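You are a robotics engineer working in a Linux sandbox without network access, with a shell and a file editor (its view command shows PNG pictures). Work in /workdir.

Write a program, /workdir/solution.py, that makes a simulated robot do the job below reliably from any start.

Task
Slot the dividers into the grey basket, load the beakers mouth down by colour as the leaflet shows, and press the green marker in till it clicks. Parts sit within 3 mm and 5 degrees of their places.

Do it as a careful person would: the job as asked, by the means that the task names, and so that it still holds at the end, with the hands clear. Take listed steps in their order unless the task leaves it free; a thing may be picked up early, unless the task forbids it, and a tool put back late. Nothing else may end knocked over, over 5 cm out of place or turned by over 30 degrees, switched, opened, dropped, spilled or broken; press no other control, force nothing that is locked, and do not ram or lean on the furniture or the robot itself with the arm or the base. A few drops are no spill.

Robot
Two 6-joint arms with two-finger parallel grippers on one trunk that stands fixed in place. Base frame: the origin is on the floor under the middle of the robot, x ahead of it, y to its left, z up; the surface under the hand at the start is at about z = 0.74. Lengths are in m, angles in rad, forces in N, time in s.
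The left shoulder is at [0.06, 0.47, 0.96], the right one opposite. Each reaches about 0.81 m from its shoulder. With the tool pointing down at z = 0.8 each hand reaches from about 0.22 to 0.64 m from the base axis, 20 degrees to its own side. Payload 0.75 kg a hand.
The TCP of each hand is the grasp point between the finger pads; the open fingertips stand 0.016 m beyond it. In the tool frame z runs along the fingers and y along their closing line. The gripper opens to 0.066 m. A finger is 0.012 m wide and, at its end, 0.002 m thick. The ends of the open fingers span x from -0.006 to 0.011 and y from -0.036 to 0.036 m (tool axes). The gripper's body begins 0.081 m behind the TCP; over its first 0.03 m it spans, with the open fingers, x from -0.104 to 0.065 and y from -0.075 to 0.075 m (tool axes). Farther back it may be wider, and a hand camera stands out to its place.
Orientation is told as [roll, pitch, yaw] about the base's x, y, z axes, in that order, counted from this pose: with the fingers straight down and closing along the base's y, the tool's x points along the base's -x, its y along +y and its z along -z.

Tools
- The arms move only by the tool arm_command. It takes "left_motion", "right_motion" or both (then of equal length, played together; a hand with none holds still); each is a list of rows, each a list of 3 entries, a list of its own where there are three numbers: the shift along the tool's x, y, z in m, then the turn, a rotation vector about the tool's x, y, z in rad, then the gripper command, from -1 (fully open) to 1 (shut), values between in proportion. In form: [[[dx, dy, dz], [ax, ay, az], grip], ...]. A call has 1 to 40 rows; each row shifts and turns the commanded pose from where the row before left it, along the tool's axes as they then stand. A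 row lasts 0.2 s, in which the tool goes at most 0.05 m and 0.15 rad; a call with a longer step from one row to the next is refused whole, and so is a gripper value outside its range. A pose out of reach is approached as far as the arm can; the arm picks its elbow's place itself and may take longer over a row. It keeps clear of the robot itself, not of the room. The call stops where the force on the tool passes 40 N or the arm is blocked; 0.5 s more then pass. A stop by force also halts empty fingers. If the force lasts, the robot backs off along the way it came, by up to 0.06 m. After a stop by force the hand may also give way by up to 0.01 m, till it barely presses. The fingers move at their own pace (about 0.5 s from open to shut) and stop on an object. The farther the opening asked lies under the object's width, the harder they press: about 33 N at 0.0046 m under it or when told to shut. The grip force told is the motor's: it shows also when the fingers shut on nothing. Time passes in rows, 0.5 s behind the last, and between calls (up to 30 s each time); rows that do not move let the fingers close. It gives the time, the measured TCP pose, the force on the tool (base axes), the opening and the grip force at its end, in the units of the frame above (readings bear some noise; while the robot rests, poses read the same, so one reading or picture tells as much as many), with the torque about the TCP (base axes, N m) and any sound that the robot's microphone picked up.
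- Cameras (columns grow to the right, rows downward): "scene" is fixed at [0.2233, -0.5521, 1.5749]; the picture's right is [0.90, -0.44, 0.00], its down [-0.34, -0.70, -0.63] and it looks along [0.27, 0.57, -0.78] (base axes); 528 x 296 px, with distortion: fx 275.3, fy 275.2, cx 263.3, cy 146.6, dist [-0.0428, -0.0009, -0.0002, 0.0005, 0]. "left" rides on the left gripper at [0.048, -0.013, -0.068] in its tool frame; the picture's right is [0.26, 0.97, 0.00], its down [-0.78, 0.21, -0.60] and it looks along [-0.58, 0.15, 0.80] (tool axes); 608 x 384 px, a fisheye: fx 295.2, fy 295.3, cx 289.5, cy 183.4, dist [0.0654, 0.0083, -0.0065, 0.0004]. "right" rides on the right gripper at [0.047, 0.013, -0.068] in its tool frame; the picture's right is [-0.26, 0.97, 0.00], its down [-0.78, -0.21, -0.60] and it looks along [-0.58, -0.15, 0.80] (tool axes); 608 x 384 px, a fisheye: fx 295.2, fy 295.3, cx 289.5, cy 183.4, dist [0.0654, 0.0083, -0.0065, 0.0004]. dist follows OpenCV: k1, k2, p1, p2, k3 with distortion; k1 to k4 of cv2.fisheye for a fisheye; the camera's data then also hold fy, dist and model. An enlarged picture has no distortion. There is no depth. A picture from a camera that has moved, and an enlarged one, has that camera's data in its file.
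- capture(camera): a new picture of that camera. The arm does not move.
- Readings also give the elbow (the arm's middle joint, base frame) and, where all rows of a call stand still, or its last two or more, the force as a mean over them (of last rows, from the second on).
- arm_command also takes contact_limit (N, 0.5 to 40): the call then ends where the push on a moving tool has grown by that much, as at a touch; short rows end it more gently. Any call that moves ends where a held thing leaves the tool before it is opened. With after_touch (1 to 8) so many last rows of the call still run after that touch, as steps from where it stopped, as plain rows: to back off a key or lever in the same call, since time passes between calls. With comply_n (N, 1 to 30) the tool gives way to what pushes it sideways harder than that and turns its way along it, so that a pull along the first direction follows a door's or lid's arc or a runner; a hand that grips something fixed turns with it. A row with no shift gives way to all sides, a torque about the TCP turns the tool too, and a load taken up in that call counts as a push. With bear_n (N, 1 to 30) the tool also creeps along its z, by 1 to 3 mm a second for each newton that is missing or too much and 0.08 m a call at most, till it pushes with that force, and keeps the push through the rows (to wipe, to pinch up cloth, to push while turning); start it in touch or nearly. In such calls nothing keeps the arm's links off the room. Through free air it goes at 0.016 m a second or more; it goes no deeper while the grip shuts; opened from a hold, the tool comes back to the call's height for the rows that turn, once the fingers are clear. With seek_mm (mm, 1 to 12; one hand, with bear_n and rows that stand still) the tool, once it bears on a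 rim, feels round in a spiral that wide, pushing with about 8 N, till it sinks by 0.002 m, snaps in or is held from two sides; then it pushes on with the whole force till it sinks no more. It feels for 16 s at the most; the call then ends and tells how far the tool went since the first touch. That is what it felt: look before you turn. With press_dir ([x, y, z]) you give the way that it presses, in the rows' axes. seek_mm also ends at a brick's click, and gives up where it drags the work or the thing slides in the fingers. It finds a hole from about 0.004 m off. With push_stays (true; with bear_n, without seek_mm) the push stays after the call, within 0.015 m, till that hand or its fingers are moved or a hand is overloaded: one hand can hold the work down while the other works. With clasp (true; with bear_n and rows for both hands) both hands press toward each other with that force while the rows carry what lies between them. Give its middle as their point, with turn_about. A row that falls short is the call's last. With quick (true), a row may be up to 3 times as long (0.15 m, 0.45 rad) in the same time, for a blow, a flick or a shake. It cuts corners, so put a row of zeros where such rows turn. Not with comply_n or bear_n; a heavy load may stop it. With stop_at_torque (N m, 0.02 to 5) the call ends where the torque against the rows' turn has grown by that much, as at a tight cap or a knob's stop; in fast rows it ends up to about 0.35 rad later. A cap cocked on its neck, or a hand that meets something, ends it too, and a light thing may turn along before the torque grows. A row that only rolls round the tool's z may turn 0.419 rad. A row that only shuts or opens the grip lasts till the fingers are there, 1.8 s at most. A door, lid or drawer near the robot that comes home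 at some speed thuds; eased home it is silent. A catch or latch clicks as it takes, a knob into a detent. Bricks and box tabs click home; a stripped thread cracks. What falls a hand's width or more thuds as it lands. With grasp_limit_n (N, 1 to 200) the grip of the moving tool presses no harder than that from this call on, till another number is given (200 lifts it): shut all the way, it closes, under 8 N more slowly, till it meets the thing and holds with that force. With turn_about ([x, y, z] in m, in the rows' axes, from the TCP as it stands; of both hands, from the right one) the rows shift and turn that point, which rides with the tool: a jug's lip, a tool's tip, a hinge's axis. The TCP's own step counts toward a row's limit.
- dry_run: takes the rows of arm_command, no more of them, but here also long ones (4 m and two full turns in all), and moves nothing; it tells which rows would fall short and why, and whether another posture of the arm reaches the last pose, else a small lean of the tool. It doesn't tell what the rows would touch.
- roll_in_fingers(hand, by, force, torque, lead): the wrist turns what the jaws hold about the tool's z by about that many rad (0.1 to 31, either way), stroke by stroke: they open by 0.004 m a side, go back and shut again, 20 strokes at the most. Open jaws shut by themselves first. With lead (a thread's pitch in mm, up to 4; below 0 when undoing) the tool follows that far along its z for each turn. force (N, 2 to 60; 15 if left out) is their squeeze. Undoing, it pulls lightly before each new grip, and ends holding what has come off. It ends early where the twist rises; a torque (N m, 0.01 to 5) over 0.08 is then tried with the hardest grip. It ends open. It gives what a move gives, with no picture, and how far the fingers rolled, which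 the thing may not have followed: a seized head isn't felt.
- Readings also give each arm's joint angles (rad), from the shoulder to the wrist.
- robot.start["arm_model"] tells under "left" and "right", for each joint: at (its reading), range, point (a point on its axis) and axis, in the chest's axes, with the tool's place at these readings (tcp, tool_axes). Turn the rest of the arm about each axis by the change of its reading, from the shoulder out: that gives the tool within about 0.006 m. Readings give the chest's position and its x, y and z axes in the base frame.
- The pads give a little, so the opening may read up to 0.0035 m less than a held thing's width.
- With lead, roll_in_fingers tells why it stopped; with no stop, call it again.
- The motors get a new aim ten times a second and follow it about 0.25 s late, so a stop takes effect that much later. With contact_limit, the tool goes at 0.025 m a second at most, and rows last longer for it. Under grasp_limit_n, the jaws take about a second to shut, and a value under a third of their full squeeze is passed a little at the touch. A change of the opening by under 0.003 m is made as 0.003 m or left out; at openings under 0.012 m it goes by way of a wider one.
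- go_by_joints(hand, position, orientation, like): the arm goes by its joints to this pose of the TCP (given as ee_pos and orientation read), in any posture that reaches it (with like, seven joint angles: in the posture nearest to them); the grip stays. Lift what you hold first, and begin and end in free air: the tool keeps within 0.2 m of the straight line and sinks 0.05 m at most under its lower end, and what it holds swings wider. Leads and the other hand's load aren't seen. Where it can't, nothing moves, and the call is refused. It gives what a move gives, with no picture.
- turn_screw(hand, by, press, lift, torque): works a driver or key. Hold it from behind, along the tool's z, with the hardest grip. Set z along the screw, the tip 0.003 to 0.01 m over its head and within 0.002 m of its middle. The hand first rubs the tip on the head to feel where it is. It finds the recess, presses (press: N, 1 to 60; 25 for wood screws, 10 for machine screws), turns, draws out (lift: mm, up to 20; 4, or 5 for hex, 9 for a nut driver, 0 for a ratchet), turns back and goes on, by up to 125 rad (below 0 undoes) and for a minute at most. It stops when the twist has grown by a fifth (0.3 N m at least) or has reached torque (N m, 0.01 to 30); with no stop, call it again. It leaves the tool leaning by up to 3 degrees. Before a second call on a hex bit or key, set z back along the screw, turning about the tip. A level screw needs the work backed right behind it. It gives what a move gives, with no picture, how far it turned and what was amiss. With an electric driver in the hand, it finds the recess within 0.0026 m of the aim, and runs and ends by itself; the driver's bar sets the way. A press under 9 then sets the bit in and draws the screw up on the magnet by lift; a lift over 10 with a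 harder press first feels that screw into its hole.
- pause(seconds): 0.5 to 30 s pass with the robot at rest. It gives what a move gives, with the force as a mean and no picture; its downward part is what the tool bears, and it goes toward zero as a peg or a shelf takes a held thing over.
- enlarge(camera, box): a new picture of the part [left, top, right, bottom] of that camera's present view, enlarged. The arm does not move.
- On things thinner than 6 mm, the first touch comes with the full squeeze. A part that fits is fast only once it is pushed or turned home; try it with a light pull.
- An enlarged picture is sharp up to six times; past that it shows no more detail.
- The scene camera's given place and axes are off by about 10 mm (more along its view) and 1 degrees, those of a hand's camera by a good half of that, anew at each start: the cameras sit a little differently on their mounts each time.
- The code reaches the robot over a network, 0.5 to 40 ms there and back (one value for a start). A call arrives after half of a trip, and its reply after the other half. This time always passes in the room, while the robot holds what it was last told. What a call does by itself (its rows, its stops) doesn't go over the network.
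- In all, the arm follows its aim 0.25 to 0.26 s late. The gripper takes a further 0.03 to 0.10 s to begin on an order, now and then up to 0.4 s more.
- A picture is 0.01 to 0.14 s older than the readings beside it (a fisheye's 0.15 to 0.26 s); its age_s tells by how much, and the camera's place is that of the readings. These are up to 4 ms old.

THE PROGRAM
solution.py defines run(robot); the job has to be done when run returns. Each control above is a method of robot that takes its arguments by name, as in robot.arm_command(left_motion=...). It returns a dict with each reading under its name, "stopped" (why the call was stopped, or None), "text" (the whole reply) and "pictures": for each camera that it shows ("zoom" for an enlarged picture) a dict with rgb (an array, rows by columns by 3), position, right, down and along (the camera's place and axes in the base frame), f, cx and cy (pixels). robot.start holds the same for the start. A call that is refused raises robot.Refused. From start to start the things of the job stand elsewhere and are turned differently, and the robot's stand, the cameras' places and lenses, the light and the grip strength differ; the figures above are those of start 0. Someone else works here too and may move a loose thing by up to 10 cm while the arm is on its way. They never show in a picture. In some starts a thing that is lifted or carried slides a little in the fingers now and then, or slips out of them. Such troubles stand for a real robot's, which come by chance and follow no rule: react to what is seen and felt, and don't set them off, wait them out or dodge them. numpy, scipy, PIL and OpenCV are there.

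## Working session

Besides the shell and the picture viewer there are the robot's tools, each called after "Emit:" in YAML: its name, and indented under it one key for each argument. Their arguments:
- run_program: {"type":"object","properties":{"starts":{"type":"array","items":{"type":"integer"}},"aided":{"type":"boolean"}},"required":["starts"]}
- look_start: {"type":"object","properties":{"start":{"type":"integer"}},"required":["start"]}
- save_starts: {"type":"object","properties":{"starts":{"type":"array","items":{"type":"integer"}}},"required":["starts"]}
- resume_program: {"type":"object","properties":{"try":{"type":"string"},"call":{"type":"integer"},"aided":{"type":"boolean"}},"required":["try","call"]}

Start 0 reads:
clock: 0.0
left_ee_pos: [0.3248, 0.1417, 1.0276]
left_orientation: [0.01, 0.007, 0.0]
left_ft_force: [-0.2, 0.2, 1.0]
left_wrist_torque: [-0.01, 0.03, 0.01]
left_finger_gap: 0.0659
left_grip_force: 0.0
left_joint angles: [0.892, 0.223, 0.0, 1.386, 0.0, 1.545, 0.89]
left_elbow: [0.1379, 0.373, 1.2391]
right_ee_pos: [0.3532, -0.2246, 1.0454]
right_orientation: [-0.007, 0.008, 0.0]
right_ft_force: [0.3, -0.1, 0.9]
right_wrist_torque: [0.03, 0.02, 0.02]
right_finger_gap: 0.0659
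right_grip_force: 0.2
right_joint angles: [0.696, 0.084, 0.0, 1.517, 0.0, 1.553, 0.696]
right_elbow: [0.1251, -0.416, 1.254]
chest position: [-0.0001, -0.0002, 0.9599]
chest axes: [[1.0, 0.0004, 0.0], [-0.0004, 1.0, 0.0], [0.0, 0.0, 1.0]]
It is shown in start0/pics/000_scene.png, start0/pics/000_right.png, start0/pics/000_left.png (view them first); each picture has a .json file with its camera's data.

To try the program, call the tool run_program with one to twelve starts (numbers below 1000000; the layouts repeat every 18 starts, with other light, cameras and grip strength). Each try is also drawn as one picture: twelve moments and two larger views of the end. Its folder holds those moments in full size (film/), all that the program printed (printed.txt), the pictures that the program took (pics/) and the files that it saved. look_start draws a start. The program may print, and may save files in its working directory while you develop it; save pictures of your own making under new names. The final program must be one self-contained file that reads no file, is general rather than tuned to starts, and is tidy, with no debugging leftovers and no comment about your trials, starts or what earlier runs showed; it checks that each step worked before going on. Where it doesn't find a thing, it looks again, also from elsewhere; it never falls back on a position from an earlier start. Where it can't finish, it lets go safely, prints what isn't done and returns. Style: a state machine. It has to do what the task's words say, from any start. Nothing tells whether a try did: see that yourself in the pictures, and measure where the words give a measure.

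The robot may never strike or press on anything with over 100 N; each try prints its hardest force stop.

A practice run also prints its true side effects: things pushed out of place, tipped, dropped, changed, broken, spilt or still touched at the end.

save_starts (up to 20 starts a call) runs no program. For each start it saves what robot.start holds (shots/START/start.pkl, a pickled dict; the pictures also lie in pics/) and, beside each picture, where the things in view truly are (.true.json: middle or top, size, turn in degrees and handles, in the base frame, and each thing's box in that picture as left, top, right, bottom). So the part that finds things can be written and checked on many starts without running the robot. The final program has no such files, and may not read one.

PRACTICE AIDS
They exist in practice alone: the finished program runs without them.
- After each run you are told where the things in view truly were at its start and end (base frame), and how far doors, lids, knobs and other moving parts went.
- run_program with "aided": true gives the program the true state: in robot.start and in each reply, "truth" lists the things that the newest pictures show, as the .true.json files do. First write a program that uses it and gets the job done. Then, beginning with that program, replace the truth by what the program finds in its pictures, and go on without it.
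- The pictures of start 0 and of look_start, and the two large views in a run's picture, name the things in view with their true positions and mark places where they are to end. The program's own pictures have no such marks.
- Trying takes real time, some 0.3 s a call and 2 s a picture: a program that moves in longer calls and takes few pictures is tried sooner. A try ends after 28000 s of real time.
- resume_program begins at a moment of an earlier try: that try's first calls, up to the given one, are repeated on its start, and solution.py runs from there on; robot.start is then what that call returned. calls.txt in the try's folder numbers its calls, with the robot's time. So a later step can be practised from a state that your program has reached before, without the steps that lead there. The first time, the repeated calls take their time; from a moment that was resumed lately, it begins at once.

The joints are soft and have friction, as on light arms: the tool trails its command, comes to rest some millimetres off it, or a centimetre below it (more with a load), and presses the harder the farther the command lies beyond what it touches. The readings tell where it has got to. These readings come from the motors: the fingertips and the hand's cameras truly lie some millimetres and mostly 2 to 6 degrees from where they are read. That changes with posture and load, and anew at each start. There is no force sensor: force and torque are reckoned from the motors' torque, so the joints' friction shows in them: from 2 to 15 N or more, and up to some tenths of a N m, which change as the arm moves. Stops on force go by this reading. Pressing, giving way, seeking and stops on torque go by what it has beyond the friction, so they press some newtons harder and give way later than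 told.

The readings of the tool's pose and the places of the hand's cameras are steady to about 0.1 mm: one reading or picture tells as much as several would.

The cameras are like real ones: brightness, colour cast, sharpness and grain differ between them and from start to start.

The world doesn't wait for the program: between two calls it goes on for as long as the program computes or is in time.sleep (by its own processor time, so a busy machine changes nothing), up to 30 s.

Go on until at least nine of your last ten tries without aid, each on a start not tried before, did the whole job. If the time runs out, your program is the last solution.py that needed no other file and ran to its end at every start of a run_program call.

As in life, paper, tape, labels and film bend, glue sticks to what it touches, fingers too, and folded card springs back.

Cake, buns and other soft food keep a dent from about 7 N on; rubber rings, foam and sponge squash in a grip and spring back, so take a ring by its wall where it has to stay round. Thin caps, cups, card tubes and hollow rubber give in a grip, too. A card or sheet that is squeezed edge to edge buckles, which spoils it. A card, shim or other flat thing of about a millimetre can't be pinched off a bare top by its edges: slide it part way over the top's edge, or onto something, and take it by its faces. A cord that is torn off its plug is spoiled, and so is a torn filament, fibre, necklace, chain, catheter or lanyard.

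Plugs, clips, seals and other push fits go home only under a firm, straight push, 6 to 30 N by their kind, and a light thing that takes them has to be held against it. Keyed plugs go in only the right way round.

```bash
cd /workdir; ls -laR . | head -50; nproc; free -g; python3 -c "import cv2, numpy, scipy; print(cv2.__version__, numpy.__version__, scipy.__version__)"; for f in start0/pics/*.json; do echo $f; cat $f; echo; done
```

```text
.:
total 16
drwxr-xr-x  4 agent agent 4096 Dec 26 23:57 .
drwxr-xr-x 22 root  root  4096 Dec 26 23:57 ..
drwxr-xr-x  2 agent agent 4096 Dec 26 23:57 pics
drwxr-xr-x  3 agent agent 4096 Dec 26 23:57 start0

./pics:
total 8
drwxr-xr-x 2 agent agent 4096 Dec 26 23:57 .
drwxr-xr-x 4 agent agent 4096 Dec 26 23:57 ..

./start0:
total 12
drwxr-xr-x 3 agent agent 4096 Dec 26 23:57 .
drwxr-xr-x 4 agent agent 4096 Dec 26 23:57 ..
drwxr-xr-x 2 agent agent 4096 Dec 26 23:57 pics

./start0/pics:
total 972
drwxr-xr-x 2 agent agent   4096 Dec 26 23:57 .
drwxr-xr-x 3 agent agent   4096 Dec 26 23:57 ..
-rw-r--r-- 1 agent agent    273 Jan  1  1970 000_left.json
-rw-r--r-- 1 agent agent 324941 Jan  1  1970 000_left.png
-rw-r--r-- 1 agent agent    277 Jan  1  1970 000_right.json
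-rw-r--r-- 1 agent agent 357815 Jan  1  1970 000_right.png
-rw-r--r-- 1 agent agent    279 Jan  1  1970 000_scene.json
-rw-r--r-- 1 agent agent 285348 Jan  1  1970 000_scene.png
2
               total        used        free      shared  buff/cache   available
Mem:               3           0           3           0           0           3
Swap:              0           0           0
4.12.0 2.3.5 1.16.1
start0/pics/000_left.json
{"position": [0.2774, 0.1275, 1.0955], "right": [-0.2554, 0.9668, 0.0125], "down": [0.7797, 0.1983, 0.594], "along": [0.5718, 0.1614, -0.8043], "f": 295.2, "cx": 289.5, "cy": 183.4, "fy": 295.3, "dist": [0.0654, 0.0083, -0.0065, 0.0004], "model": "fisheye", "age_s": 0.234}
start0/pics/000_right.json
{"position": [0.3058, -0.2117, 1.1138], "right": [0.2566, 0.9665, -0.0079], "down": [0.7801, -0.2023, 0.5921], "along": [0.5706, -0.1581, -0.8059], "f": 295.2, "cx": 289.5, "cy": 183.4, "fy": 295.3, "dist": [0.0654, 0.0083, -0.0065, 0.0004], "model": "fisheye", "age_s": 0.252}
start0/pics/000_scene.json
{"position": [0.2233, -0.5521, 1.5749], "right": [0.9002, -0.4355, 0.0], "down": [-0.3388, -0.7002, -0.6284], "along": [0.2737, 0.5657, -0.7779], "f": 275.3, "cx": 263.3, "cy": 146.6, "fy": 275.2, "dist": [-0.0428, -0.0009, -0.0002, 0.0005, 0], "model": "radial", "age_s": 0.028}
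```

View /workdir/start0/pics/000_scene.png

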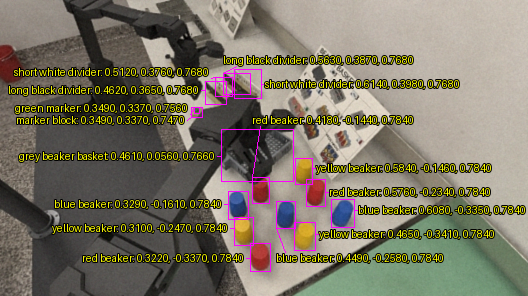

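View /workdir/start0/pics/000_right.png

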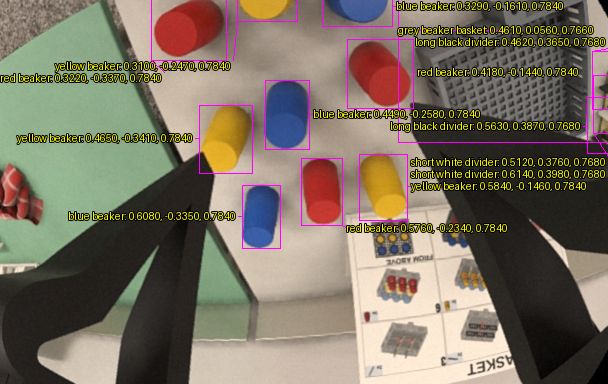

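View /workdir/start0/pics/000_left.png

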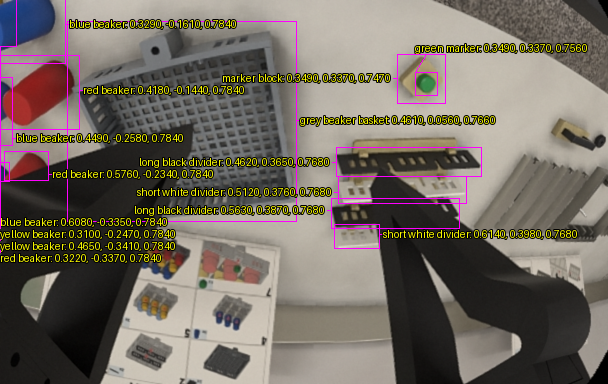

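Emit:
save_starts:
  starts: [0,1,2,3,4,5,6,7,8,9,10,11,12,13,14,15,16,17]

```text
shots/0: start.pkl, pics/000_scene.true.json, pics/000_right.true.json, pics/000_left.true.json
shots/1: start.pkl, pics/000_scene.true.json, pics/000_right.true.json, pics/000_left.true.json
shots/2: start.pkl, pics/000_scene.true.json, pics/000_right.true.json, pics/000_left.true.json
shots/3: start.pkl, pics/000_scene.true.json, pics/000_right.true.json, pics/000_left.true.json
shots/4: start.pkl, pics/000_scene.true.json, pics/000_right.true.json, pics/000_left.true.json
shots/5: start.pkl, pics/000_scene.true.json, pics/000_right.true.json, pics/000_left.true.json
shots/6: start.pkl, pics/000_scene.true.json, pics/000_right.true.json, pics/000_left.true.json
shots/7: start.pkl, pics/000_scene.true.json, pics/000_right.true.json, pics/000_left.true.json
shots/8: start.pkl, pics/000_scene.true.json, pics/000_right.true.json, pics/000_left.true.json
shots/9: start.pkl, pics/000_scene.true.json, pics/000_right.true.json, pics/000_left.true.json
shots/10: start.pkl, pics/000_scene.true.json, pics/000_right.true.json, pics/000_left.true.json
shots/11: start.pkl, pics/000_scene.true.json, pics/000_right.true.json, pics/000_left.true.json
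shots/12: start.pkl, pics/000_scene.true.json, pics/000_right.true.json, pics/000_left.true.json
shots/13: start.pkl, pics/000_scene.true.json, pics/000_right.true.json, pics/000_left.true.json
shots/14: start.pkl, pics/000_scene.true.json, pics/000_right.true.json, pics/000_left.true.json
shots/15: start.pkl, pics/000_scene.true.json, pics/000_right.true.json, pics/000_left.true.json
shots/16: start.pkl, pics/000_scene.true.json, pics/000_right.true.json, pics/000_left.true.json
shots/17: start.pkl, pics/000_scene.true.json, pics/000_right.true.json, pics/000_left.true.json
```

```bash
cd /workdir; ls -la shots/0 shots/0/pics; cat shots/0/pics/000_scene.true.json; python3 -c "
import pickle
d=pickle.load(open('shots/0/start.pkl','rb'))
for k,v in d.items():
    if k=='pictures':
        for c,p in v.items():
            print(c,{a:(b.shape if hasattr(b,'shape') and a=='rgb' else b) for a,b in p.items()})
    else: print(k,repr(v))
"
```

```text
shots/0:
total 1844
drwxr-xr-x  3 agent agent    4096 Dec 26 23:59 .
drwxr-xr-x 20 agent agent    4096 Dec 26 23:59 ..
drwxr-xr-x  2 agent agent    4096 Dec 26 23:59 pics
-rw-r--r--  1 agent agent 1874677 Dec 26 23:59 start.pkl

shots/0/pics:
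total 932
drwxr-xr-x 2 agent agent   4096 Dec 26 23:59 .
drwxr-xr-x 3 agent agent   4096 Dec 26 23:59 ..
-rw-r--r-- 1 agent agent    273 Jan  1  1970 000_left.json
-rw-r--r-- 1 agent agent 302634 Jan  1  1970 000_left.png
-rw-r--r-- 1 agent agent   2796 Jan  1  1970 000_left.true.json
-rw-r--r-- 1 agent agent    277 Jan  1  1970 000_right.json
-rw-r--r-- 1 agent agent 346395 Jan  1  1970 000_right.png
-rw-r--r-- 1 agent agent   2781 Jan  1  1970 000_right.true.json
-rw-r--r-- 1 agent agent    279 Jan  1  1970 000_scene.json
-rw-r--r-- 1 agent agent 267668 Jan  1  1970 000_scene.png
-rw-r--r-- 1 agent agent   2841 Jan  1  1970 000_scene.true.json
{"time_s": 0.0, "things": [{"name": "grey beaker basket", "centre": [0.461, 0.056, 0.766], "size": [0.235, 0.246, 0.052], "yaw": -72.0, "tilt": 0, "foot_top_z": [0.74, 0.792], "box": [221, 129, 293, 181]}, {"name": "long black divider", "centre": [0.462, 0.365, 0.768], "size": [0.219, 0.004, 0.044], "yaw": -78.0, "tilt": 0, "foot_top_z": [0.746, 0.79], "box": [205, 81, 226, 104]}, {"name": "short white divider", "centre": [0.512, 0.376, 0.768], "size": [0.204, 0.004, 0.044], "yaw": 102.0, "tilt": 180, "foot_top_z": [0.746, 0.79], "box": [215, 77, 232, 96]}, {"name": "long black divider", "centre": [0.563, 0.387, 0.768], "size": [0.219, 0.004, 0.044], "yaw": -78.0, "tilt": 0, "foot_top_z": [0.746, 0.79], "box": [223, 73, 250, 94]}, {"name": "short white divider", "centre": [0.614, 0.398, 0.768], "size": [0.204, 0.004, 0.044], "yaw": 102.0, "tilt": 180, "foot_top_z": [0.746, 0.79], "box": [234, 69, 261, 98]}, {"name": "blue beaker", "centre": [0.329, -0.161, 0.784], "size": [0.057, 0.057, 0.088], "yaw": 108.0, "tilt": 180, "foot_top_z": [0.74, 0.828], "box": [228, 191, 248, 219]}, {"name": "blue beaker", "centre": [0.449, -0.258, 0.784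], "size": [0.057, 0.057, 0.088], "yaw": 92.0, "tilt": 180, "foot_top_z": [0.74, 0.828], "box": [276, 201, 295, 228]}, {"name": "blue beaker", "centre": [0.608, -0.335, 0.784], "size": [0.057, 0.057, 0.088], "yaw": 83.0, "tilt": 180, "foot_top_z": [0.74, 0.828], "box": [331, 199, 354, 227]}, {"name": "yellow beaker", "centre": [0.31, -0.247, 0.784], "size": [0.057, 0.057, 0.088], "yaw": 84.0, "tilt": 180, "foot_top_z": [0.74, 0.828], "box": [234, 217, 253, 245]}, {"name": "yellow beaker", "centre": [0.465, -0.341, 0.784], "size": [0.057, 0.057, 0.088], "yaw": 103.0, "tilt": 180, "foot_top_z": [0.74, 0.828], "box": [294, 222, 315, 250]}, {"name": "yellow beaker", "centre": [0.584, -0.146, 0.784], "size": [0.057, 0.057, 0.088], "yaw": 106.0, "tilt": 180, "foot_top_z": [0.74, 0.828], "box": [295, 158, 312, 184]}, {"name": "red beaker", "centre": [0.322, -0.337, 0.784], "size": [0.057, 0.057, 0.088], "yaw": 83.0, "tilt": 180, "foot_top_z": [0.74, 0.828], "box": [250, 243, 270, 271]}, {"name": "red beaker", "centre": [0.418, -0.144, 0.784], "size": [0.057, 0.057, 0.088], "yaw": 76.0, "tilt": 180, "foot_top_z": [0.74, 0.828], "box": [252, 177, 269, 203]}, {"name": "red beaker", "centre": [0.576, -0.234, 0.784], "size": [0.057, 0.057, 0.088], "yaw": 90.0, "tilt": 180, "foot_top_z": [0.74, 0.828], "box": [306, 179, 325, 206]}, {"name": "green marker", "centre": [0.349, 0.337, 0.756], "size": [0.022, 0.022, 0.025], "yaw": -118.0, "tilt": 0, "foot_top_z": [0.744, 0.769], "box": [194, 107, 199, 113]}, {"name": "marker block", "centre": [0.349, 0.337, 0.747], "size": [0.044, 0.044, 0.014], "yaw": -118.0, "tilt": 0, "foot_top_z": [0.74, 0.754], "box": [191, 107, 202, 117]}]}stopped None
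text 'clock: 0.0\nleft_ee_pos: [0.3248, 0.1417, 1.0276]\nleft_orientation: [0.01, 0.007, 0.0]\nleft_ft_force: [-0.2, 0.2, 1.0]\nleft_wrist_torque: [-0.01, 0.03, 0.01]\nleft_finger_gap: 0.0659\nleft_grip_force: 0.0\nleft_joint angles: [0.892, 0.223, 0.0, 1.386, 0.0, 1.545, 0.89]\nleft_elbow: [0.1379, 0.373, 1.2391]\nright_ee_pos: [0.3532, -0.2246, 1.0454]\nright_orientation: [-0.007, 0.008, 0.0]\nright_ft_force: [0.3, -0.1, 0.9]\nright_wrist_torque: [0.03, 0.02, 0.02]\nright_finger_gap: 0.0659\nright_grip_force: 0.2\nright_joint angles: [0.696, 0.084, 0.0, 1.517, 0.0, 1.553, 0.696]\nright_elbow: [0.1251, -0.416, 1.254]\nchest position: [-0.0001, -0.0002, 0.9599]\nchest axes: [[1.0, 0.0004, 0.0], [-0.0004, 1.0, 0.0], [0.0, 0.0, 1.0]]'
clock 0.0
left_ee_pos [0.3248, 0.1417, 1.0276]
left_orientation [0.01, 0.007, 0.0]
left_ft_force [-0.2, 0.2, 1.0]
left_wrist_torque [-0.01, 0.03, 0.01]
left_finger_gap 0.0659
left_grip_force 0.0
left_joint angles [0.892, 0.223, 0.0, 1.386, 0.0, 1.545, 0.89]
left_elbow [0.1379, 0.373, 1.2391]
right_ee_pos [0.3532, -0.2246, 1.0454]
right_orientation [-0.007, 0.008, 0.0]
right_ft_force [0.3, -0.1, 0.9]
right_wrist_torque [0.03, 0.02, 0.02]
right_finger_gap 0.0659
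right_grip_force 0.2
right_joint angles [0.696, 0.084, 0.0, 1.517, 0.0, 1.553, 0.696]
right_elbow [0.1251, -0.416, 1.254]
chest position [-0.0001, -0.0002, 0.9599]
chest axes [[1.0, 0.0004, 0.0], [-0.0004, 1.0, 0.0], [0.0, 0.0, 1.0]]
scene {'position': array([ 0.2233, -0.5521,  1.5749]), 'right': array([ 0.9002, -0.4355,  0.    ]), 'down': array([-0.3388, -0.7002, -0.6284]), 'along': array([ 0.2737,  0.5657, -0.7779]), 'f': 275.3, 'cx': 263.3, 'cy': 146.6, 'fy': 275.2, 'dist': array([-0.0428, -0.0009, -0.0002,  0.0005,  0.    ]), 'model': 'radial', 'age_s': 0.028, 'rgb': (296, 528, 3)}
right {'position': array([ 0.3058, -0.2117,  1.1138]), 'right': array([ 0.2566,  0.9665, -0.0079]), 'down': array([ 0.7801, -0.2023,  0.5921]), 'along': array([ 0.5706, -0.1581, -0.8059]), 'f': 295.2, 'cx': 289.5, 'cy': 183.4, 'fy': 295.3, 'dist': array([ 0.0654,  0.0083, -0.0065,  0.0004]), 'model': 'fisheye', 'age_s': 0.252, 'rgb': (384, 608, 3)}
left {'position': array([0.2774, 0.1275, 1.0955]), 'right': array([-0.2554,  0.9668,  0.0125]), 'down': array([0.7797, 0.1983, 0.594 ]), 'along': array([ 0.5718,  0.1614, -0.8043]), 'f': 295.2, 'cx': 289.5, 'cy': 183.4, 'fy': 295.3, 'dist': array([ 0.0654,  0.0083, -0.0065,  0.0004]), 'model': 'fisheye', 'age_s': 0.234, 'rgb': (384, 608, 3)}
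arm_model {'left': {'at': [0.89204, 0.22375, 0.0, 1.38649, 0.0, 1.54497, 0.89064], 'range': [[-3.05433, 3.05433], [-1.81514, 1.22173], [0.0, 0.0], [0.03491, 3.10669], [-3.05433, 3.05433], [-1.8326, 2.19911], [-3.05433, 3.05433]], 'point': [[0.06, 0.47, -0.048], [0.06, 0.47, 0.0], [0.06, 0.47, 0.0], [0.1382, 0.373, 0.2793], [0.2637, 0.2174, 0.2714], [0.3264, 0.1396, 0.2675], [0.3255, 0.1407, 0.1628]], 'axis': [[0.0, 0.0, -1.0], [0.7784, 0.6278, 0.0], [0.0, 0.0, 0.0], [0.7784, 0.6278, 0.0], [-0.6273, 0.7778, 0.0394], [0.7784, 0.6278, 0.0], [0.0085, -0.0105, 0.9999]], 'slides': [False, False, False, False, False, False, False], 'tcp': [0.3248, 0.1417, 0.0678], 'tool_axes': [[-1.0, 0.0007, 0.0077], [0.0008, 0.9999, 0.0105], [-0.0077, 0.0105, -0.9999]]}, 'right': {'at': [0.69656, 0.08395, 0.0, 1.51599, 0.0007, 1.55317, 0.69621], 'range': [[-3.05433, 3.05433], [-1.81514, 1.22173], [0.0, 0.0], [0.03491, 3.10669], [-3.05433, 3.05433], [-1.8326, 2.19911], [-3.05433, 3.05433]], 'point': [[0.06, -0.47, -0.0481], [0.06, -0.47, 0.0], [0.06, -0.47, 0.0], [0.1248, -0.4158, 0.2939], [0.2782, -0.2875, 0.2881], [0.3548, -0.2234, 0.2852], [0.3539, -0.2241, 0.1805]], 'axis': [[0.0, 0.0, 1.0], [-0.6416, 0.767, 0.0], [0.0, 0.0, 0.0], [-0.6416, 0.767, 0.0], [0.7667, 0.6413, -0.0291], [-0.6416, 0.7671, 0.0007], [-0.0093, -0.0068, -0.9999]], 'slides': [False, False, False, False, False, False, False], 'tcp': [0.3531, -0.2248, 0.0855], 'tool_axes': [[-1.0, 0.0006, 0.0085], [0.0005, 1.0, -0.0068], [-0.0085, -0.0068, -0.9999]]}}
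```

```bash
cd /workdir; python3 -c "
import json
for s in range(18):
    T={}
    for c in ['scene','left','right']:
        d=json.load(open(f'shots/{s}/pics/000_{c}.true.json'))
        for t in d['things']:
            T[(t['name'],tuple(t['centre']))]=t
    print('START',s, json.load(open(f'shots/{s}/pics/000_scene.json'))['position'])
    for k,t in T.items():
        print('   ',t['name'],t['centre'],t['size'],t['yaw'],t['tilt'], {a:b for a,b in t.items() if a not in ('name','centre','size','yaw','tilt','box','foot_top_z')})
" | awk '!/beaker \[/ || /basket/' 
python3 -c "
from PIL import Image
W=Image.new('RGB',(528*3,296*6))
for s in range(18):
    W.paste(Image.open(f'shots/{s}/pics/000_scene.png'),((s%3)*528,(s//3)*296))
W.save('/tmp/all_scene.png')
"
```

```text
START 0 [0.2233, -0.5521, 1.5749]
    grey beaker basket [0.461, 0.056, 0.766] [0.235, 0.246, 0.052] -72.0 0 {}
    long black divider [0.462, 0.365, 0.768] [0.219, 0.004, 0.044] -78.0 0 {}
    short white divider [0.512, 0.376, 0.768] [0.204, 0.004, 0.044] 102.0 180 {}
    long black divider [0.563, 0.387, 0.768] [0.219, 0.004, 0.044] -78.0 0 {}
    short white divider [0.614, 0.398, 0.768] [0.204, 0.004, 0.044] 102.0 180 {}
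    green marker [0.349, 0.337, 0.756] [0.022, 0.022, 0.025] -118.0 0 {}
    marker block [0.349, 0.337, 0.747] [0.044, 0.044, 0.014] -118.0 0 {}
START 1 [0.4015, 0.6563, 1.5911]
    grey beaker basket [0.478, 0.018, 0.766] [0.235, 0.246, 0.052] 82.0 0 {}
    long black divider [0.454, 0.346, 0.768] [0.219, 0.004, 0.044] -97.0 0 {}
    short white divider [0.506, 0.34, 0.768] [0.204, 0.004, 0.044] 83.0 180 {}
    long black divider [0.558, 0.334, 0.768] [0.219, 0.004, 0.044] -97.0 0 {}
    short white divider [0.609, 0.328, 0.768] [0.204, 0.004, 0.044] 83.0 180 {}
    green marker [0.352, 0.251, 0.756] [0.022, 0.022, 0.025] -51.0 0 {}
    marker block [0.352, 0.251, 0.747] [0.044, 0.044, 0.014] -51.0 0 {}
START 2 [0.1137, 0.7008, 1.5034]
    grey beaker basket [0.463, 0.072, 0.766] [0.235, 0.246, 0.052] -12.0 0 {}
    long black divider [0.468, 0.375, 0.768] [0.219, 0.004, 0.044] -98.0 0 {}
    short white divider [0.519, 0.368, 0.768] [0.204, 0.004, 0.044] 82.0 180 {}
    long black divider [0.571, 0.361, 0.768] [0.219, 0.004, 0.044] -98.0 0 {}
    short white divider [0.622, 0.354, 0.768] [0.204, 0.004, 0.044] 82.0 180 {}
    green marker [0.365, 0.322, 0.756] [0.022, 0.022, 0.025] -79.0 0 {}
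    marker block [0.365, 0.322, 0.747] [0.044, 0.044, 0.014] -79.0 0 {}
START 3 [0.2131, -0.7237, 1.4459]
    grey beaker basket [0.482, 0.007, 0.766] [0.235, 0.246, 0.052] 54.0 0 {}
    long black divider [0.454, 0.299, 0.768] [0.219, 0.004, 0.044] -72.0 0 {}
    short white divider [0.503, 0.315, 0.768] [0.204, 0.004, 0.044] 108.0 180 {}
    long black divider [0.553, 0.331, 0.768] [0.219, 0.004, 0.044] -72.0 0 {}
    short white divider [0.602, 0.347, 0.768] [0.204, 0.004, 0.044] 108.0 180 {}
    green marker [0.295, 0.247, 0.756] [0.022, 0.022, 0.025] -102.0 0 {}
    marker block [0.295, 0.247, 0.747] [0.044, 0.044, 0.014] -102.0 0 {}
START 4 [0.1167, 0.8077, 1.5036]
    grey beaker basket [0.509, 0.138, 0.766] [0.235, 0.246, 0.052] 172.0 0 {}
    long black divider [0.457, 0.449, 0.768] [0.219, 0.004, 0.044] -80.0 0 {}
    short white divider [0.508, 0.458, 0.768] [0.204, 0.004, 0.044] 100.0 180 {}
    long black divider [0.559, 0.467, 0.768] [0.219, 0.004, 0.044] -80.0 0 {}
    short white divider [0.611, 0.477, 0.768] [0.204, 0.004, 0.044] 100.0 180 {}
    green marker [0.319, 0.339, 0.756] [0.022, 0.022, 0.025] -105.0 0 {}
    marker block [0.319, 0.339, 0.747] [0.044, 0.044, 0.014] -105.0 0 {}
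START 5 [0.2284, 0.5168, 1.6864]
    grey beaker basket [0.499, 0.048, 0.766] [0.235, 0.246, 0.052] -171.0 0 {}
    long black divider [0.494, 0.383, 0.768] [0.219, 0.004, 0.044] -112.0 0 {}
    short white divider [0.542, 0.363, 0.768] [0.204, 0.004, 0.044] 68.0 180 {}
    long black divider [0.59, 0.344, 0.768] [0.219, 0.004, 0.044] -112.0 0 {}
    short white divider [0.638, 0.324, 0.768] [0.204, 0.004, 0.044] 68.0 180 {}
    green marker [0.307, 0.18, 0.756] [0.022, 0.022, 0.025] -94.0 0 {}
    marker block [0.307, 0.18, 0.747] [0.044, 0.044, 0.014] -94.0 0 {}
START 6 [0.1263, -0.7735, 1.7579]
    grey beaker basket [0.513, 0.161, 0.766] [0.235, 0.246, 0.052] -156.0 0 {}
    long black divider [0.417, 0.459, 0.768] [0.219, 0.004, 0.044] -83.0 0 {}
    short white divider [0.469, 0.465, 0.768] [0.204, 0.004, 0.044] 97.0 180 {}
    long black divider [0.52, 0.472, 0.768] [0.219, 0.004, 0.044] -83.0 0 {}
    short white divider [0.572, 0.478, 0.768] [0.204, 0.004, 0.044] 97.0 180 {}
    green marker [0.298, 0.299, 0.756] [0.022, 0.022, 0.025] -85.0 0 {}
    marker block [0.298, 0.299, 0.747] [0.044, 0.044, 0.014] -85.0 0 {}
START 7 [-0.247, 0.7173, 2.2759]
    grey beaker basket [0.524, 0.048, 0.766] [0.235, 0.246, 0.052] -110.0 0 {}
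    long black divider [0.426, 0.365, 0.768] [0.219, 0.004, 0.044] -105.0 0 {}
    short white divider [0.476, 0.351, 0.768] [0.204, 0.004, 0.044] 75.0 180 {}
    long black divider [0.527, 0.338, 0.768] [0.219, 0.004, 0.044] -105.0 0 {}
    short white divider [0.577, 0.324, 0.768] [0.204, 0.004, 0.044] 75.0 180 {}
    green marker [0.321, 0.321, 0.756] [0.022, 0.022, 0.025] -92.0 0 {}
    marker block [0.321, 0.321, 0.747] [0.044, 0.044, 0.014] -92.0 0 {}
START 8 [-0.0543, -0.8233, 1.8065]
    grey beaker basket [0.435, 0.04, 0.766] [0.235, 0.246, 0.052] -98.0 0 {}
    long black divider [0.405, 0.312, 0.768] [0.219, 0.004, 0.044] -82.0 0 {}
    short white divider [0.456, 0.319, 0.768] [0.204, 0.004, 0.044] 98.0 180 {}
    long black divider [0.508, 0.326, 0.768] [0.219, 0.004, 0.044] -82.0 0 {}
    short white divider [0.559, 0.334, 0.768] [0.204, 0.004, 0.044] 98.0 180 {}
    green marker [0.293, 0.222, 0.756] [0.022, 0.022, 0.025] -70.0 0 {}
    marker block [0.293, 0.222, 0.747] [0.044, 0.044, 0.014] -70.0 0 {}
START 9 [0.3848, 0.8017, 1.4338]
    grey beaker basket [0.529, 0.044, 0.766] [0.235, 0.246, 0.052] 161.0 0 {}
    long black divider [0.546, 0.354, 0.768] [0.219, 0.004, 0.044] -82.0 0 {}
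    short white divider [0.597, 0.361, 0.768] [0.204, 0.004, 0.044] 98.0 180 {}
    long black divider [0.648, 0.369, 0.768] [0.219, 0.004, 0.044] -82.0 0 {}
    short white divider [0.7, 0.376, 0.768] [0.204, 0.004, 0.044] 98.0 180 {}
    green marker [0.442, 0.291, 0.756] [0.022, 0.022, 0.025] -111.0 0 {}
    marker block [0.442, 0.291, 0.747] [0.044, 0.044, 0.014] -111.0 0 {}
START 10 [0.0884, 0.7279, 1.495]
    grey beaker basket [0.537, 0.049, 0.766] [0.235, 0.246, 0.052] -74.0 0 {}
    long black divider [0.443, 0.436, 0.768] [0.219, 0.004, 0.044] -126.0 0 {}
    short white divider [0.485, 0.405, 0.768] [0.204, 0.004, 0.044] 54.0 180 {}
    long black divider [0.527, 0.375, 0.768] [0.219, 0.004, 0.044] -126.0 0 {}
    short white divider [0.569, 0.345, 0.768] [0.204, 0.004, 0.044] 54.0 180 {}
    green marker [0.313, 0.279, 0.756] [0.022, 0.022, 0.025] -76.0 0 {}
    marker block [0.313, 0.279, 0.747] [0.044, 0.044, 0.014] -76.0 0 {}
START 11 [0.2423, -0.7879, 1.4936]
    grey beaker basket [0.508, -0.013, 0.766] [0.235, 0.246, 0.052] -100.0 0 {}
    long black divider [0.443, 0.275, 0.768] [0.219, 0.004, 0.044] -75.0 0 {}
    short white divider [0.493, 0.288, 0.768] [0.204, 0.004, 0.044] 105.0 180 {}
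    long black divider [0.544, 0.301, 0.768] [0.219, 0.004, 0.044] -75.0 0 {}
    short white divider [0.594, 0.314, 0.768] [0.204, 0.004, 0.044] 105.0 180 {}
    green marker [0.323, 0.199, 0.756] [0.022, 0.022, 0.025] -61.0 0 {}
    marker block [0.323, 0.199, 0.747] [0.044, 0.044, 0.014] -61.0 0 {}
START 12 [-0.0402, 0.9094, 1.7395]
    grey beaker basket [0.409, 0.058, 0.766] [0.235, 0.246, 0.052] -90.0 0 {}
    long black divider [0.446, 0.386, 0.768] [0.219, 0.004, 0.044] -122.0 0 {}
    short white divider [0.49, 0.359, 0.768] [0.204, 0.004, 0.044] 58.0 180 {}
    long black divider [0.534, 0.331, 0.768] [0.219, 0.004, 0.044] -122.0 0 {}
    short white divider [0.578, 0.304, 0.768] [0.204, 0.004, 0.044] 58.0 180 {}
    green marker [0.331, 0.291, 0.756] [0.022, 0.022, 0.025] -104.0 0 {}
    marker block [0.331, 0.291, 0.747] [0.044, 0.044, 0.014] -104.0 0 {}
START 13 [-0.1526, -0.5431, 1.6708]
    grey beaker basket [0.517, 0.223, 0.766] [0.235, 0.246, 0.052] -91.0 0 {}
    long black divider [0.398, 0.499, 0.768] [0.219, 0.004, 0.044] -89.0 0 {}
    short white divider [0.45, 0.5, 0.768] [0.204, 0.004, 0.044] 91.0 180 {}
    long black divider [0.502, 0.501, 0.768] [0.219, 0.004, 0.044] -89.0 0 {}
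    short white divider [0.554, 0.502, 0.768] [0.204, 0.004, 0.044] 91.0 180 {}
    green marker [0.295, 0.349, 0.756] [0.022, 0.022, 0.025] -101.0 0 {}
    marker block [0.295, 0.349, 0.747] [0.044, 0.044, 0.014] -101.0 0 {}
START 14 [0.2855, -0.8196, 1.4142]
    grey beaker basket [0.504, -0.025, 0.766] [0.235, 0.246, 0.052] -76.0 0 {}
    long black divider [0.424, 0.298, 0.768] [0.219, 0.004, 0.044] -108.0 0 {}
    short white divider [0.474, 0.282, 0.768] [0.204, 0.004, 0.044] 72.0 180 {}
    long black divider [0.523, 0.267, 0.768] [0.219, 0.004, 0.044] -108.0 0 {}
    short white divider [0.573, 0.251, 0.768] [0.204, 0.004, 0.044] 72.0 180 {}
    green marker [0.296, 0.084, 0.756] [0.022, 0.022, 0.025] -97.0 0 {}
    marker block [0.296, 0.084, 0.747] [0.044, 0.044, 0.014] -97.0 0 {}
START 15 [0.0431, 0.3193, 1.7966]
    grey beaker basket [0.532, 0.062, 0.766] [0.235, 0.246, 0.052] 22.0 0 {}
    long black divider [0.521, 0.358, 0.768] [0.219, 0.004, 0.044] -89.0 0 {}
    short white divider [0.573, 0.359, 0.768] [0.204, 0.004, 0.044] 91.0 180 {}
    long black divider [0.625, 0.359, 0.768] [0.219, 0.004, 0.044] -89.0 0 {}
    short white divider [0.677, 0.36, 0.768] [0.204, 0.004, 0.044] 91.0 180 {}
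    green marker [0.373, 0.268, 0.756] [0.022, 0.022, 0.025] -109.0 0 {}
    marker block [0.373, 0.268, 0.747] [0.044, 0.044, 0.014] -109.0 0 {}
START 16 [-0.2609, 0.9631, 2.1323]
    grey beaker basket [0.467, 0.033, 0.766] [0.235, 0.246, 0.052] -88.0 0 {}
    long black divider [0.45, 0.316, 0.768] [0.219, 0.004, 0.044] -83.0 0 {}
    short white divider [0.502, 0.322, 0.768] [0.204, 0.004, 0.044] 97.0 180 {}
    long black divider [0.554, 0.329, 0.768] [0.219, 0.004, 0.044] -83.0 0 {}
    short white divider [0.605, 0.335, 0.768] [0.204, 0.004, 0.044] 97.0 180 {}
    green marker [0.336, 0.219, 0.756] [0.022, 0.022, 0.025] -116.0 0 {}
    marker block [0.336, 0.219, 0.747] [0.044, 0.044, 0.014] -116.0 0 {}
START 17 [-0.0554, -0.5335, 1.9466]
    grey beaker basket [0.392, 0.024, 0.766] [0.235, 0.246, 0.052] -3.0 0 {}
    long black divider [0.407, 0.28, 0.768] [0.219, 0.004, 0.044] -53.0 0 {}
    short white divider [0.448, 0.312, 0.768] [0.204, 0.004, 0.044] 127.0 180 {}
    long black divider [0.49, 0.343, 0.768] [0.219, 0.004, 0.044] -53.0 0 {}
    short white divider [0.531, 0.375, 0.768] [0.204, 0.004, 0.044] 127.0 180 {}
    green marker [0.283, 0.202, 0.756] [0.022, 0.022, 0.025] -66.0 0 {}
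    marker block [0.283, 0.202, 0.747] [0.044, 0.044, 0.014] -66.0 0 {}
```

View /tmp/all_scene.png

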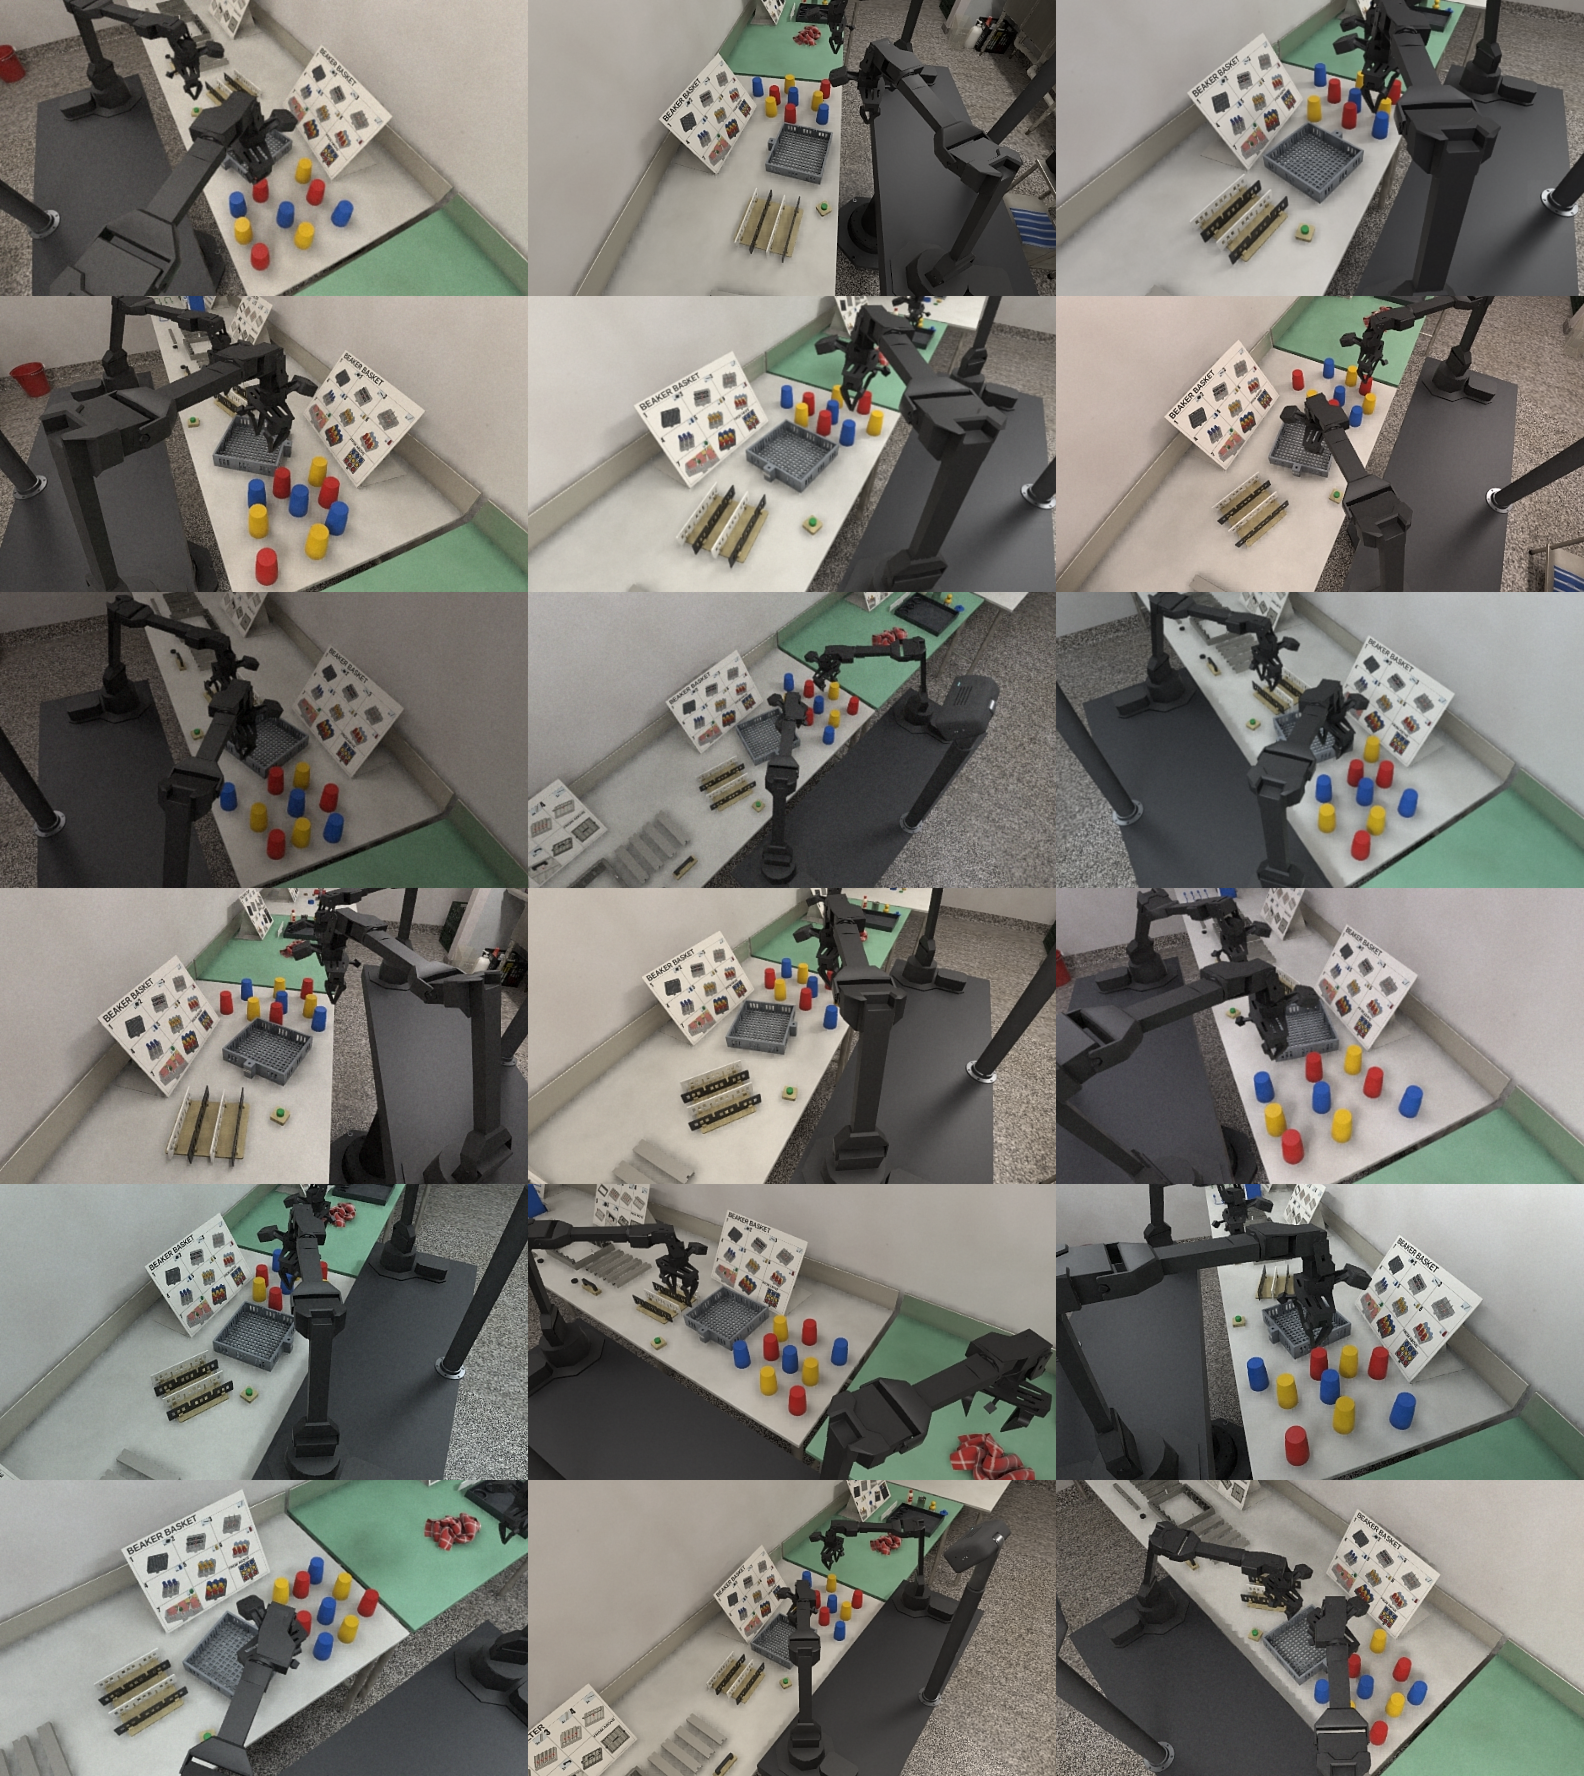

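```bash
cd /workdir; cat > solution.py <<'EOF'
import numpy as np
def run(robot):
    s = robot.start
    print(s['text'])
    print([m for m in dir(robot) if not m.startswith('_')])
    r = robot.enlarge(camera='scene', box=[60, 55, 190, 200])
    print(r['text']); print({k:v for k,v in r['pictures']['zoom'].items() if k!='rgb'}, r['pictures']['zoom']['rgb'].shape)
    r = robot.enlarge(camera='scene', box=[205, 120, 315, 195])
    r = robot.enlarge(camera='scene', box=[150, 175, 260, 280])
    r = robot.enlarge(camera='scene', box=[140, 100, 228, 150])
    r = robot.enlarge(camera='scene', box=[100, 100, 188, 150])
    r = robot.enlarge(camera='scene', box=[120, 150, 208, 200])
    r = robot.capture(camera='left')
    print(r['text']); print(r.keys())
    r = robot.enlarge(camera='left', box=[100, 50, 300, 200])
    print(r['text']); print({k:v for k,v in r['pictures']['zoom'].items() if k!='rgb'}, r['pictures']['zoom']['rgb'].shape)
    r = robot.arm_command(left_motion=[[[0,0,-0.01],[0,0,0],-1]]*3)
    print(r['text']); print(r.keys(), r['pictures'].keys() if 'pictures' in r else None)
    r = robot.dry_run(left_motion=[[[0,0,0.3],[0,0,0],-1],[[-0.5,0,0],[0,0,0],-1]])
    print(r)
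    r = robot.pause(seconds=0.5)
    print(r)
EOF
```

```text
(no output)
```

Emit:
run_program:
  starts: [9]

```text
start 9: the program ran to its end; ended at 3 s after 11 calls; force stops 0; side effects: none; picture: runs/002_start9/film.png
truly, at the start (base frame, m): grey beaker basket middle [0.529, 0.044, 0.766], turned 161.0 degrees; long black divider middle [0.546, 0.354, 0.768], turned -82.0 degrees; short white divider middle [0.597, 0.361, 0.768], turned 98.0 degrees; long black divider middle [0.648, 0.369, 0.768], turned -82.0 degrees; short white divider middle [0.7, 0.376, 0.768], turned 98.0 degrees; blue beaker middle [0.362, -0.162, 0.784], turned 106.0 degrees; blue beaker middle [0.525, -0.247, 0.784], turned 119.0 degrees; blue beaker middle [0.693, -0.323, 0.784], turned 87.0 degrees; yellow beaker middle [0.403, -0.246, 0.784], turned 83.0 degrees; yellow beaker middle [0.551, -0.364, 0.784], turned 106.0 degrees; yellow beaker middle [0.627, -0.173, 0.784], turned 93.0 degrees; red beaker middle [0.429, -0.389, 0.784], turned 97.0 degrees; red beaker middle [0.531, -0.155, 0.784], turned 90.0 degrees; red beaker middle [0.749, -0.197, 0.784], turned 93.0 degrees; green marker middle [0.442, 0.291, 0.756], turned -111.0 degrees; marker block middle [0.442, 0.291, 0.747], turned -111.0 degrees
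truly, at the end (base frame, m): grey beaker basket middle [0.529, 0.044, 0.766], turned 161.0 degrees; long black divider middle [0.546, 0.354, 0.768], turned -82.0 degrees; short white divider middle [0.597, 0.361, 0.768], turned 98.0 degrees; long black divider middle [0.648, 0.369, 0.768], turned -82.0 degrees; short white divider middle [0.7, 0.376, 0.768], turned 98.0 degrees; blue beaker middle [0.362, -0.162, 0.784], turned 106.0 degrees; blue beaker middle [0.525, -0.247, 0.784], turned 119.0 degrees; blue beaker middle [0.693, -0.323, 0.784], turned 87.0 degrees; yellow beaker middle [0.403, -0.246, 0.784], turned 83.0 degrees; yellow beaker middle [0.551, -0.364, 0.784], turned 106.0 degrees; yellow beaker middle [0.627, -0.173, 0.784], turned 93.0 degrees; red beaker middle [0.429, -0.389, 0.784], turned 97.0 degrees; red beaker middle [0.531, -0.155, 0.784], turned 90.0 degrees; red beaker middle [0.749, -0.197, 0.784], turned 93.0 degrees; green marker middle [0.442, 0.291, 0.756], turned -111.0 degrees; marker block middle [0.442, 0.291, 0.747], turned -111.0 degrees
', 'left_ee_pos', 'left_orientation', 'left_ft_force', 'left_wrist_torque', 'left_finger_gap', 'left_grip_force', 'left_joint angles', 'left_elbow', 'right_ee_pos', 'right_orientation', 'right_ft_force', 'right_wrist_torque', 'right_finger_gap', 'right_grip_force', 'right_joint angles', 'right_elbow', "left joints allow a turn about the tool's z of", 'chest position', 'chest axes', 'pictures']) dict_keys([])
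{'stopped': None, 'text': 'left hand would fall short: row 2 (row 2: joint 2 at its end (1 is at the shoulder); short by 0.332 m and 0.0 rad; no clear posture reaches the last pose from here)', 'left hand would fall short': 'row 2 (row 2: joint 2 at its end (1 is at the shoulder); short by 0.332 m and 0.0 rad; no clear posture reaches the last pose from here)', 'pictures': {}}
{'stopped': None, 'text': 'clock: 2.5\nleft_ee_pos: [0.3456, 0.0766, 1.0675]\nleft_orientation: [0.002, 0.002, 0.0]\nleft_ft_force: [-3.7, 4.9, -3.5]\nleft_mean force: [-3.77, 5.21, -3.49]\nleft_wrist_torque: [-0.08, -0.06, 0.02]\nleft_finger_gap: 0.066\nleft_grip_force: 0.1\nleft_joint angles: [0.942, 0.497, 0.0, 0.831, 0.002, 1.817, 0.942]\nleft_elbow: [0.175, 0.3121, 1.1951]\nright_ee_pos: [0.3837, -0.2385, 0.9968]\nright_orientation: [-0.009, 0.009, 0.002]\nright_ft_force: [0.2, 0.7, -0.6]\nright_mean force: [0.38, 0.37, 0.05]\nright_wrist_torque: [-0.03, 0.01, -0.02]\nright_finger_gap: 0.066\nright_grip_force: 0.1\nright_joint angles: [0.621, 0.154, 0.0, 1.587, 0.0, 1.414, 0.62]\nright_elbow: [0.1451, -0.409, 1.247]\nchest position: [0.0001, -0.0001, 0.96]\nchest axes: [[1.0, 0.0, 0.0], [0.0, 1.0, 0.0], [0.0, 0.0, 1.0]]', 'clock': 2.5, 'left_ee_pos': [0.3456, 0.0766, 1.0675], 'left_orientation': [0.002, 0.002, 0.0], 'left_ft_force': [-3.7, 4.9, -3.5], 'left_mean force': [-3.77, 5.21, -3.49], 'left_wrist_torque': [-0.08, -0.06, 0.02], 'left_finger_gap': 0.066, 'left_grip_force': 0.1, 'left_joint angles': [0.942, 0.497, 0.0, 0.831, 0.002, 1.817, 0.942], 'left_elbow': [0.175, 0.3121, 1.1951], 'right_ee_pos': [0.3837, -0.2385, 0.9968], 'right_orientation': [-0.009, 0.009, 0.002], 'right_ft_force': [0.2, 0.7, -0.6], 'right_mean force': [0.38, 0.37, 0.05], 'right_wrist_torque': [-0.03, 0.01, -0.02],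 'right_finger_gap': 0.066, 'right_grip_force': 0.1, 'right_joint angles': [0.621, 0.154, 0.0, 1.587, 0.0, 1.414, 0.62], 'right_elbow': [0.1451, -0.409, 1.247], 'chest position': [0.0001, -0.0001, 0.96], 'chest axes': [[1.0, 0.0, 0.0], [0.0, 1.0, 0.0], [0.0, 0.0, 1.0]], 'pictures': {}}
```

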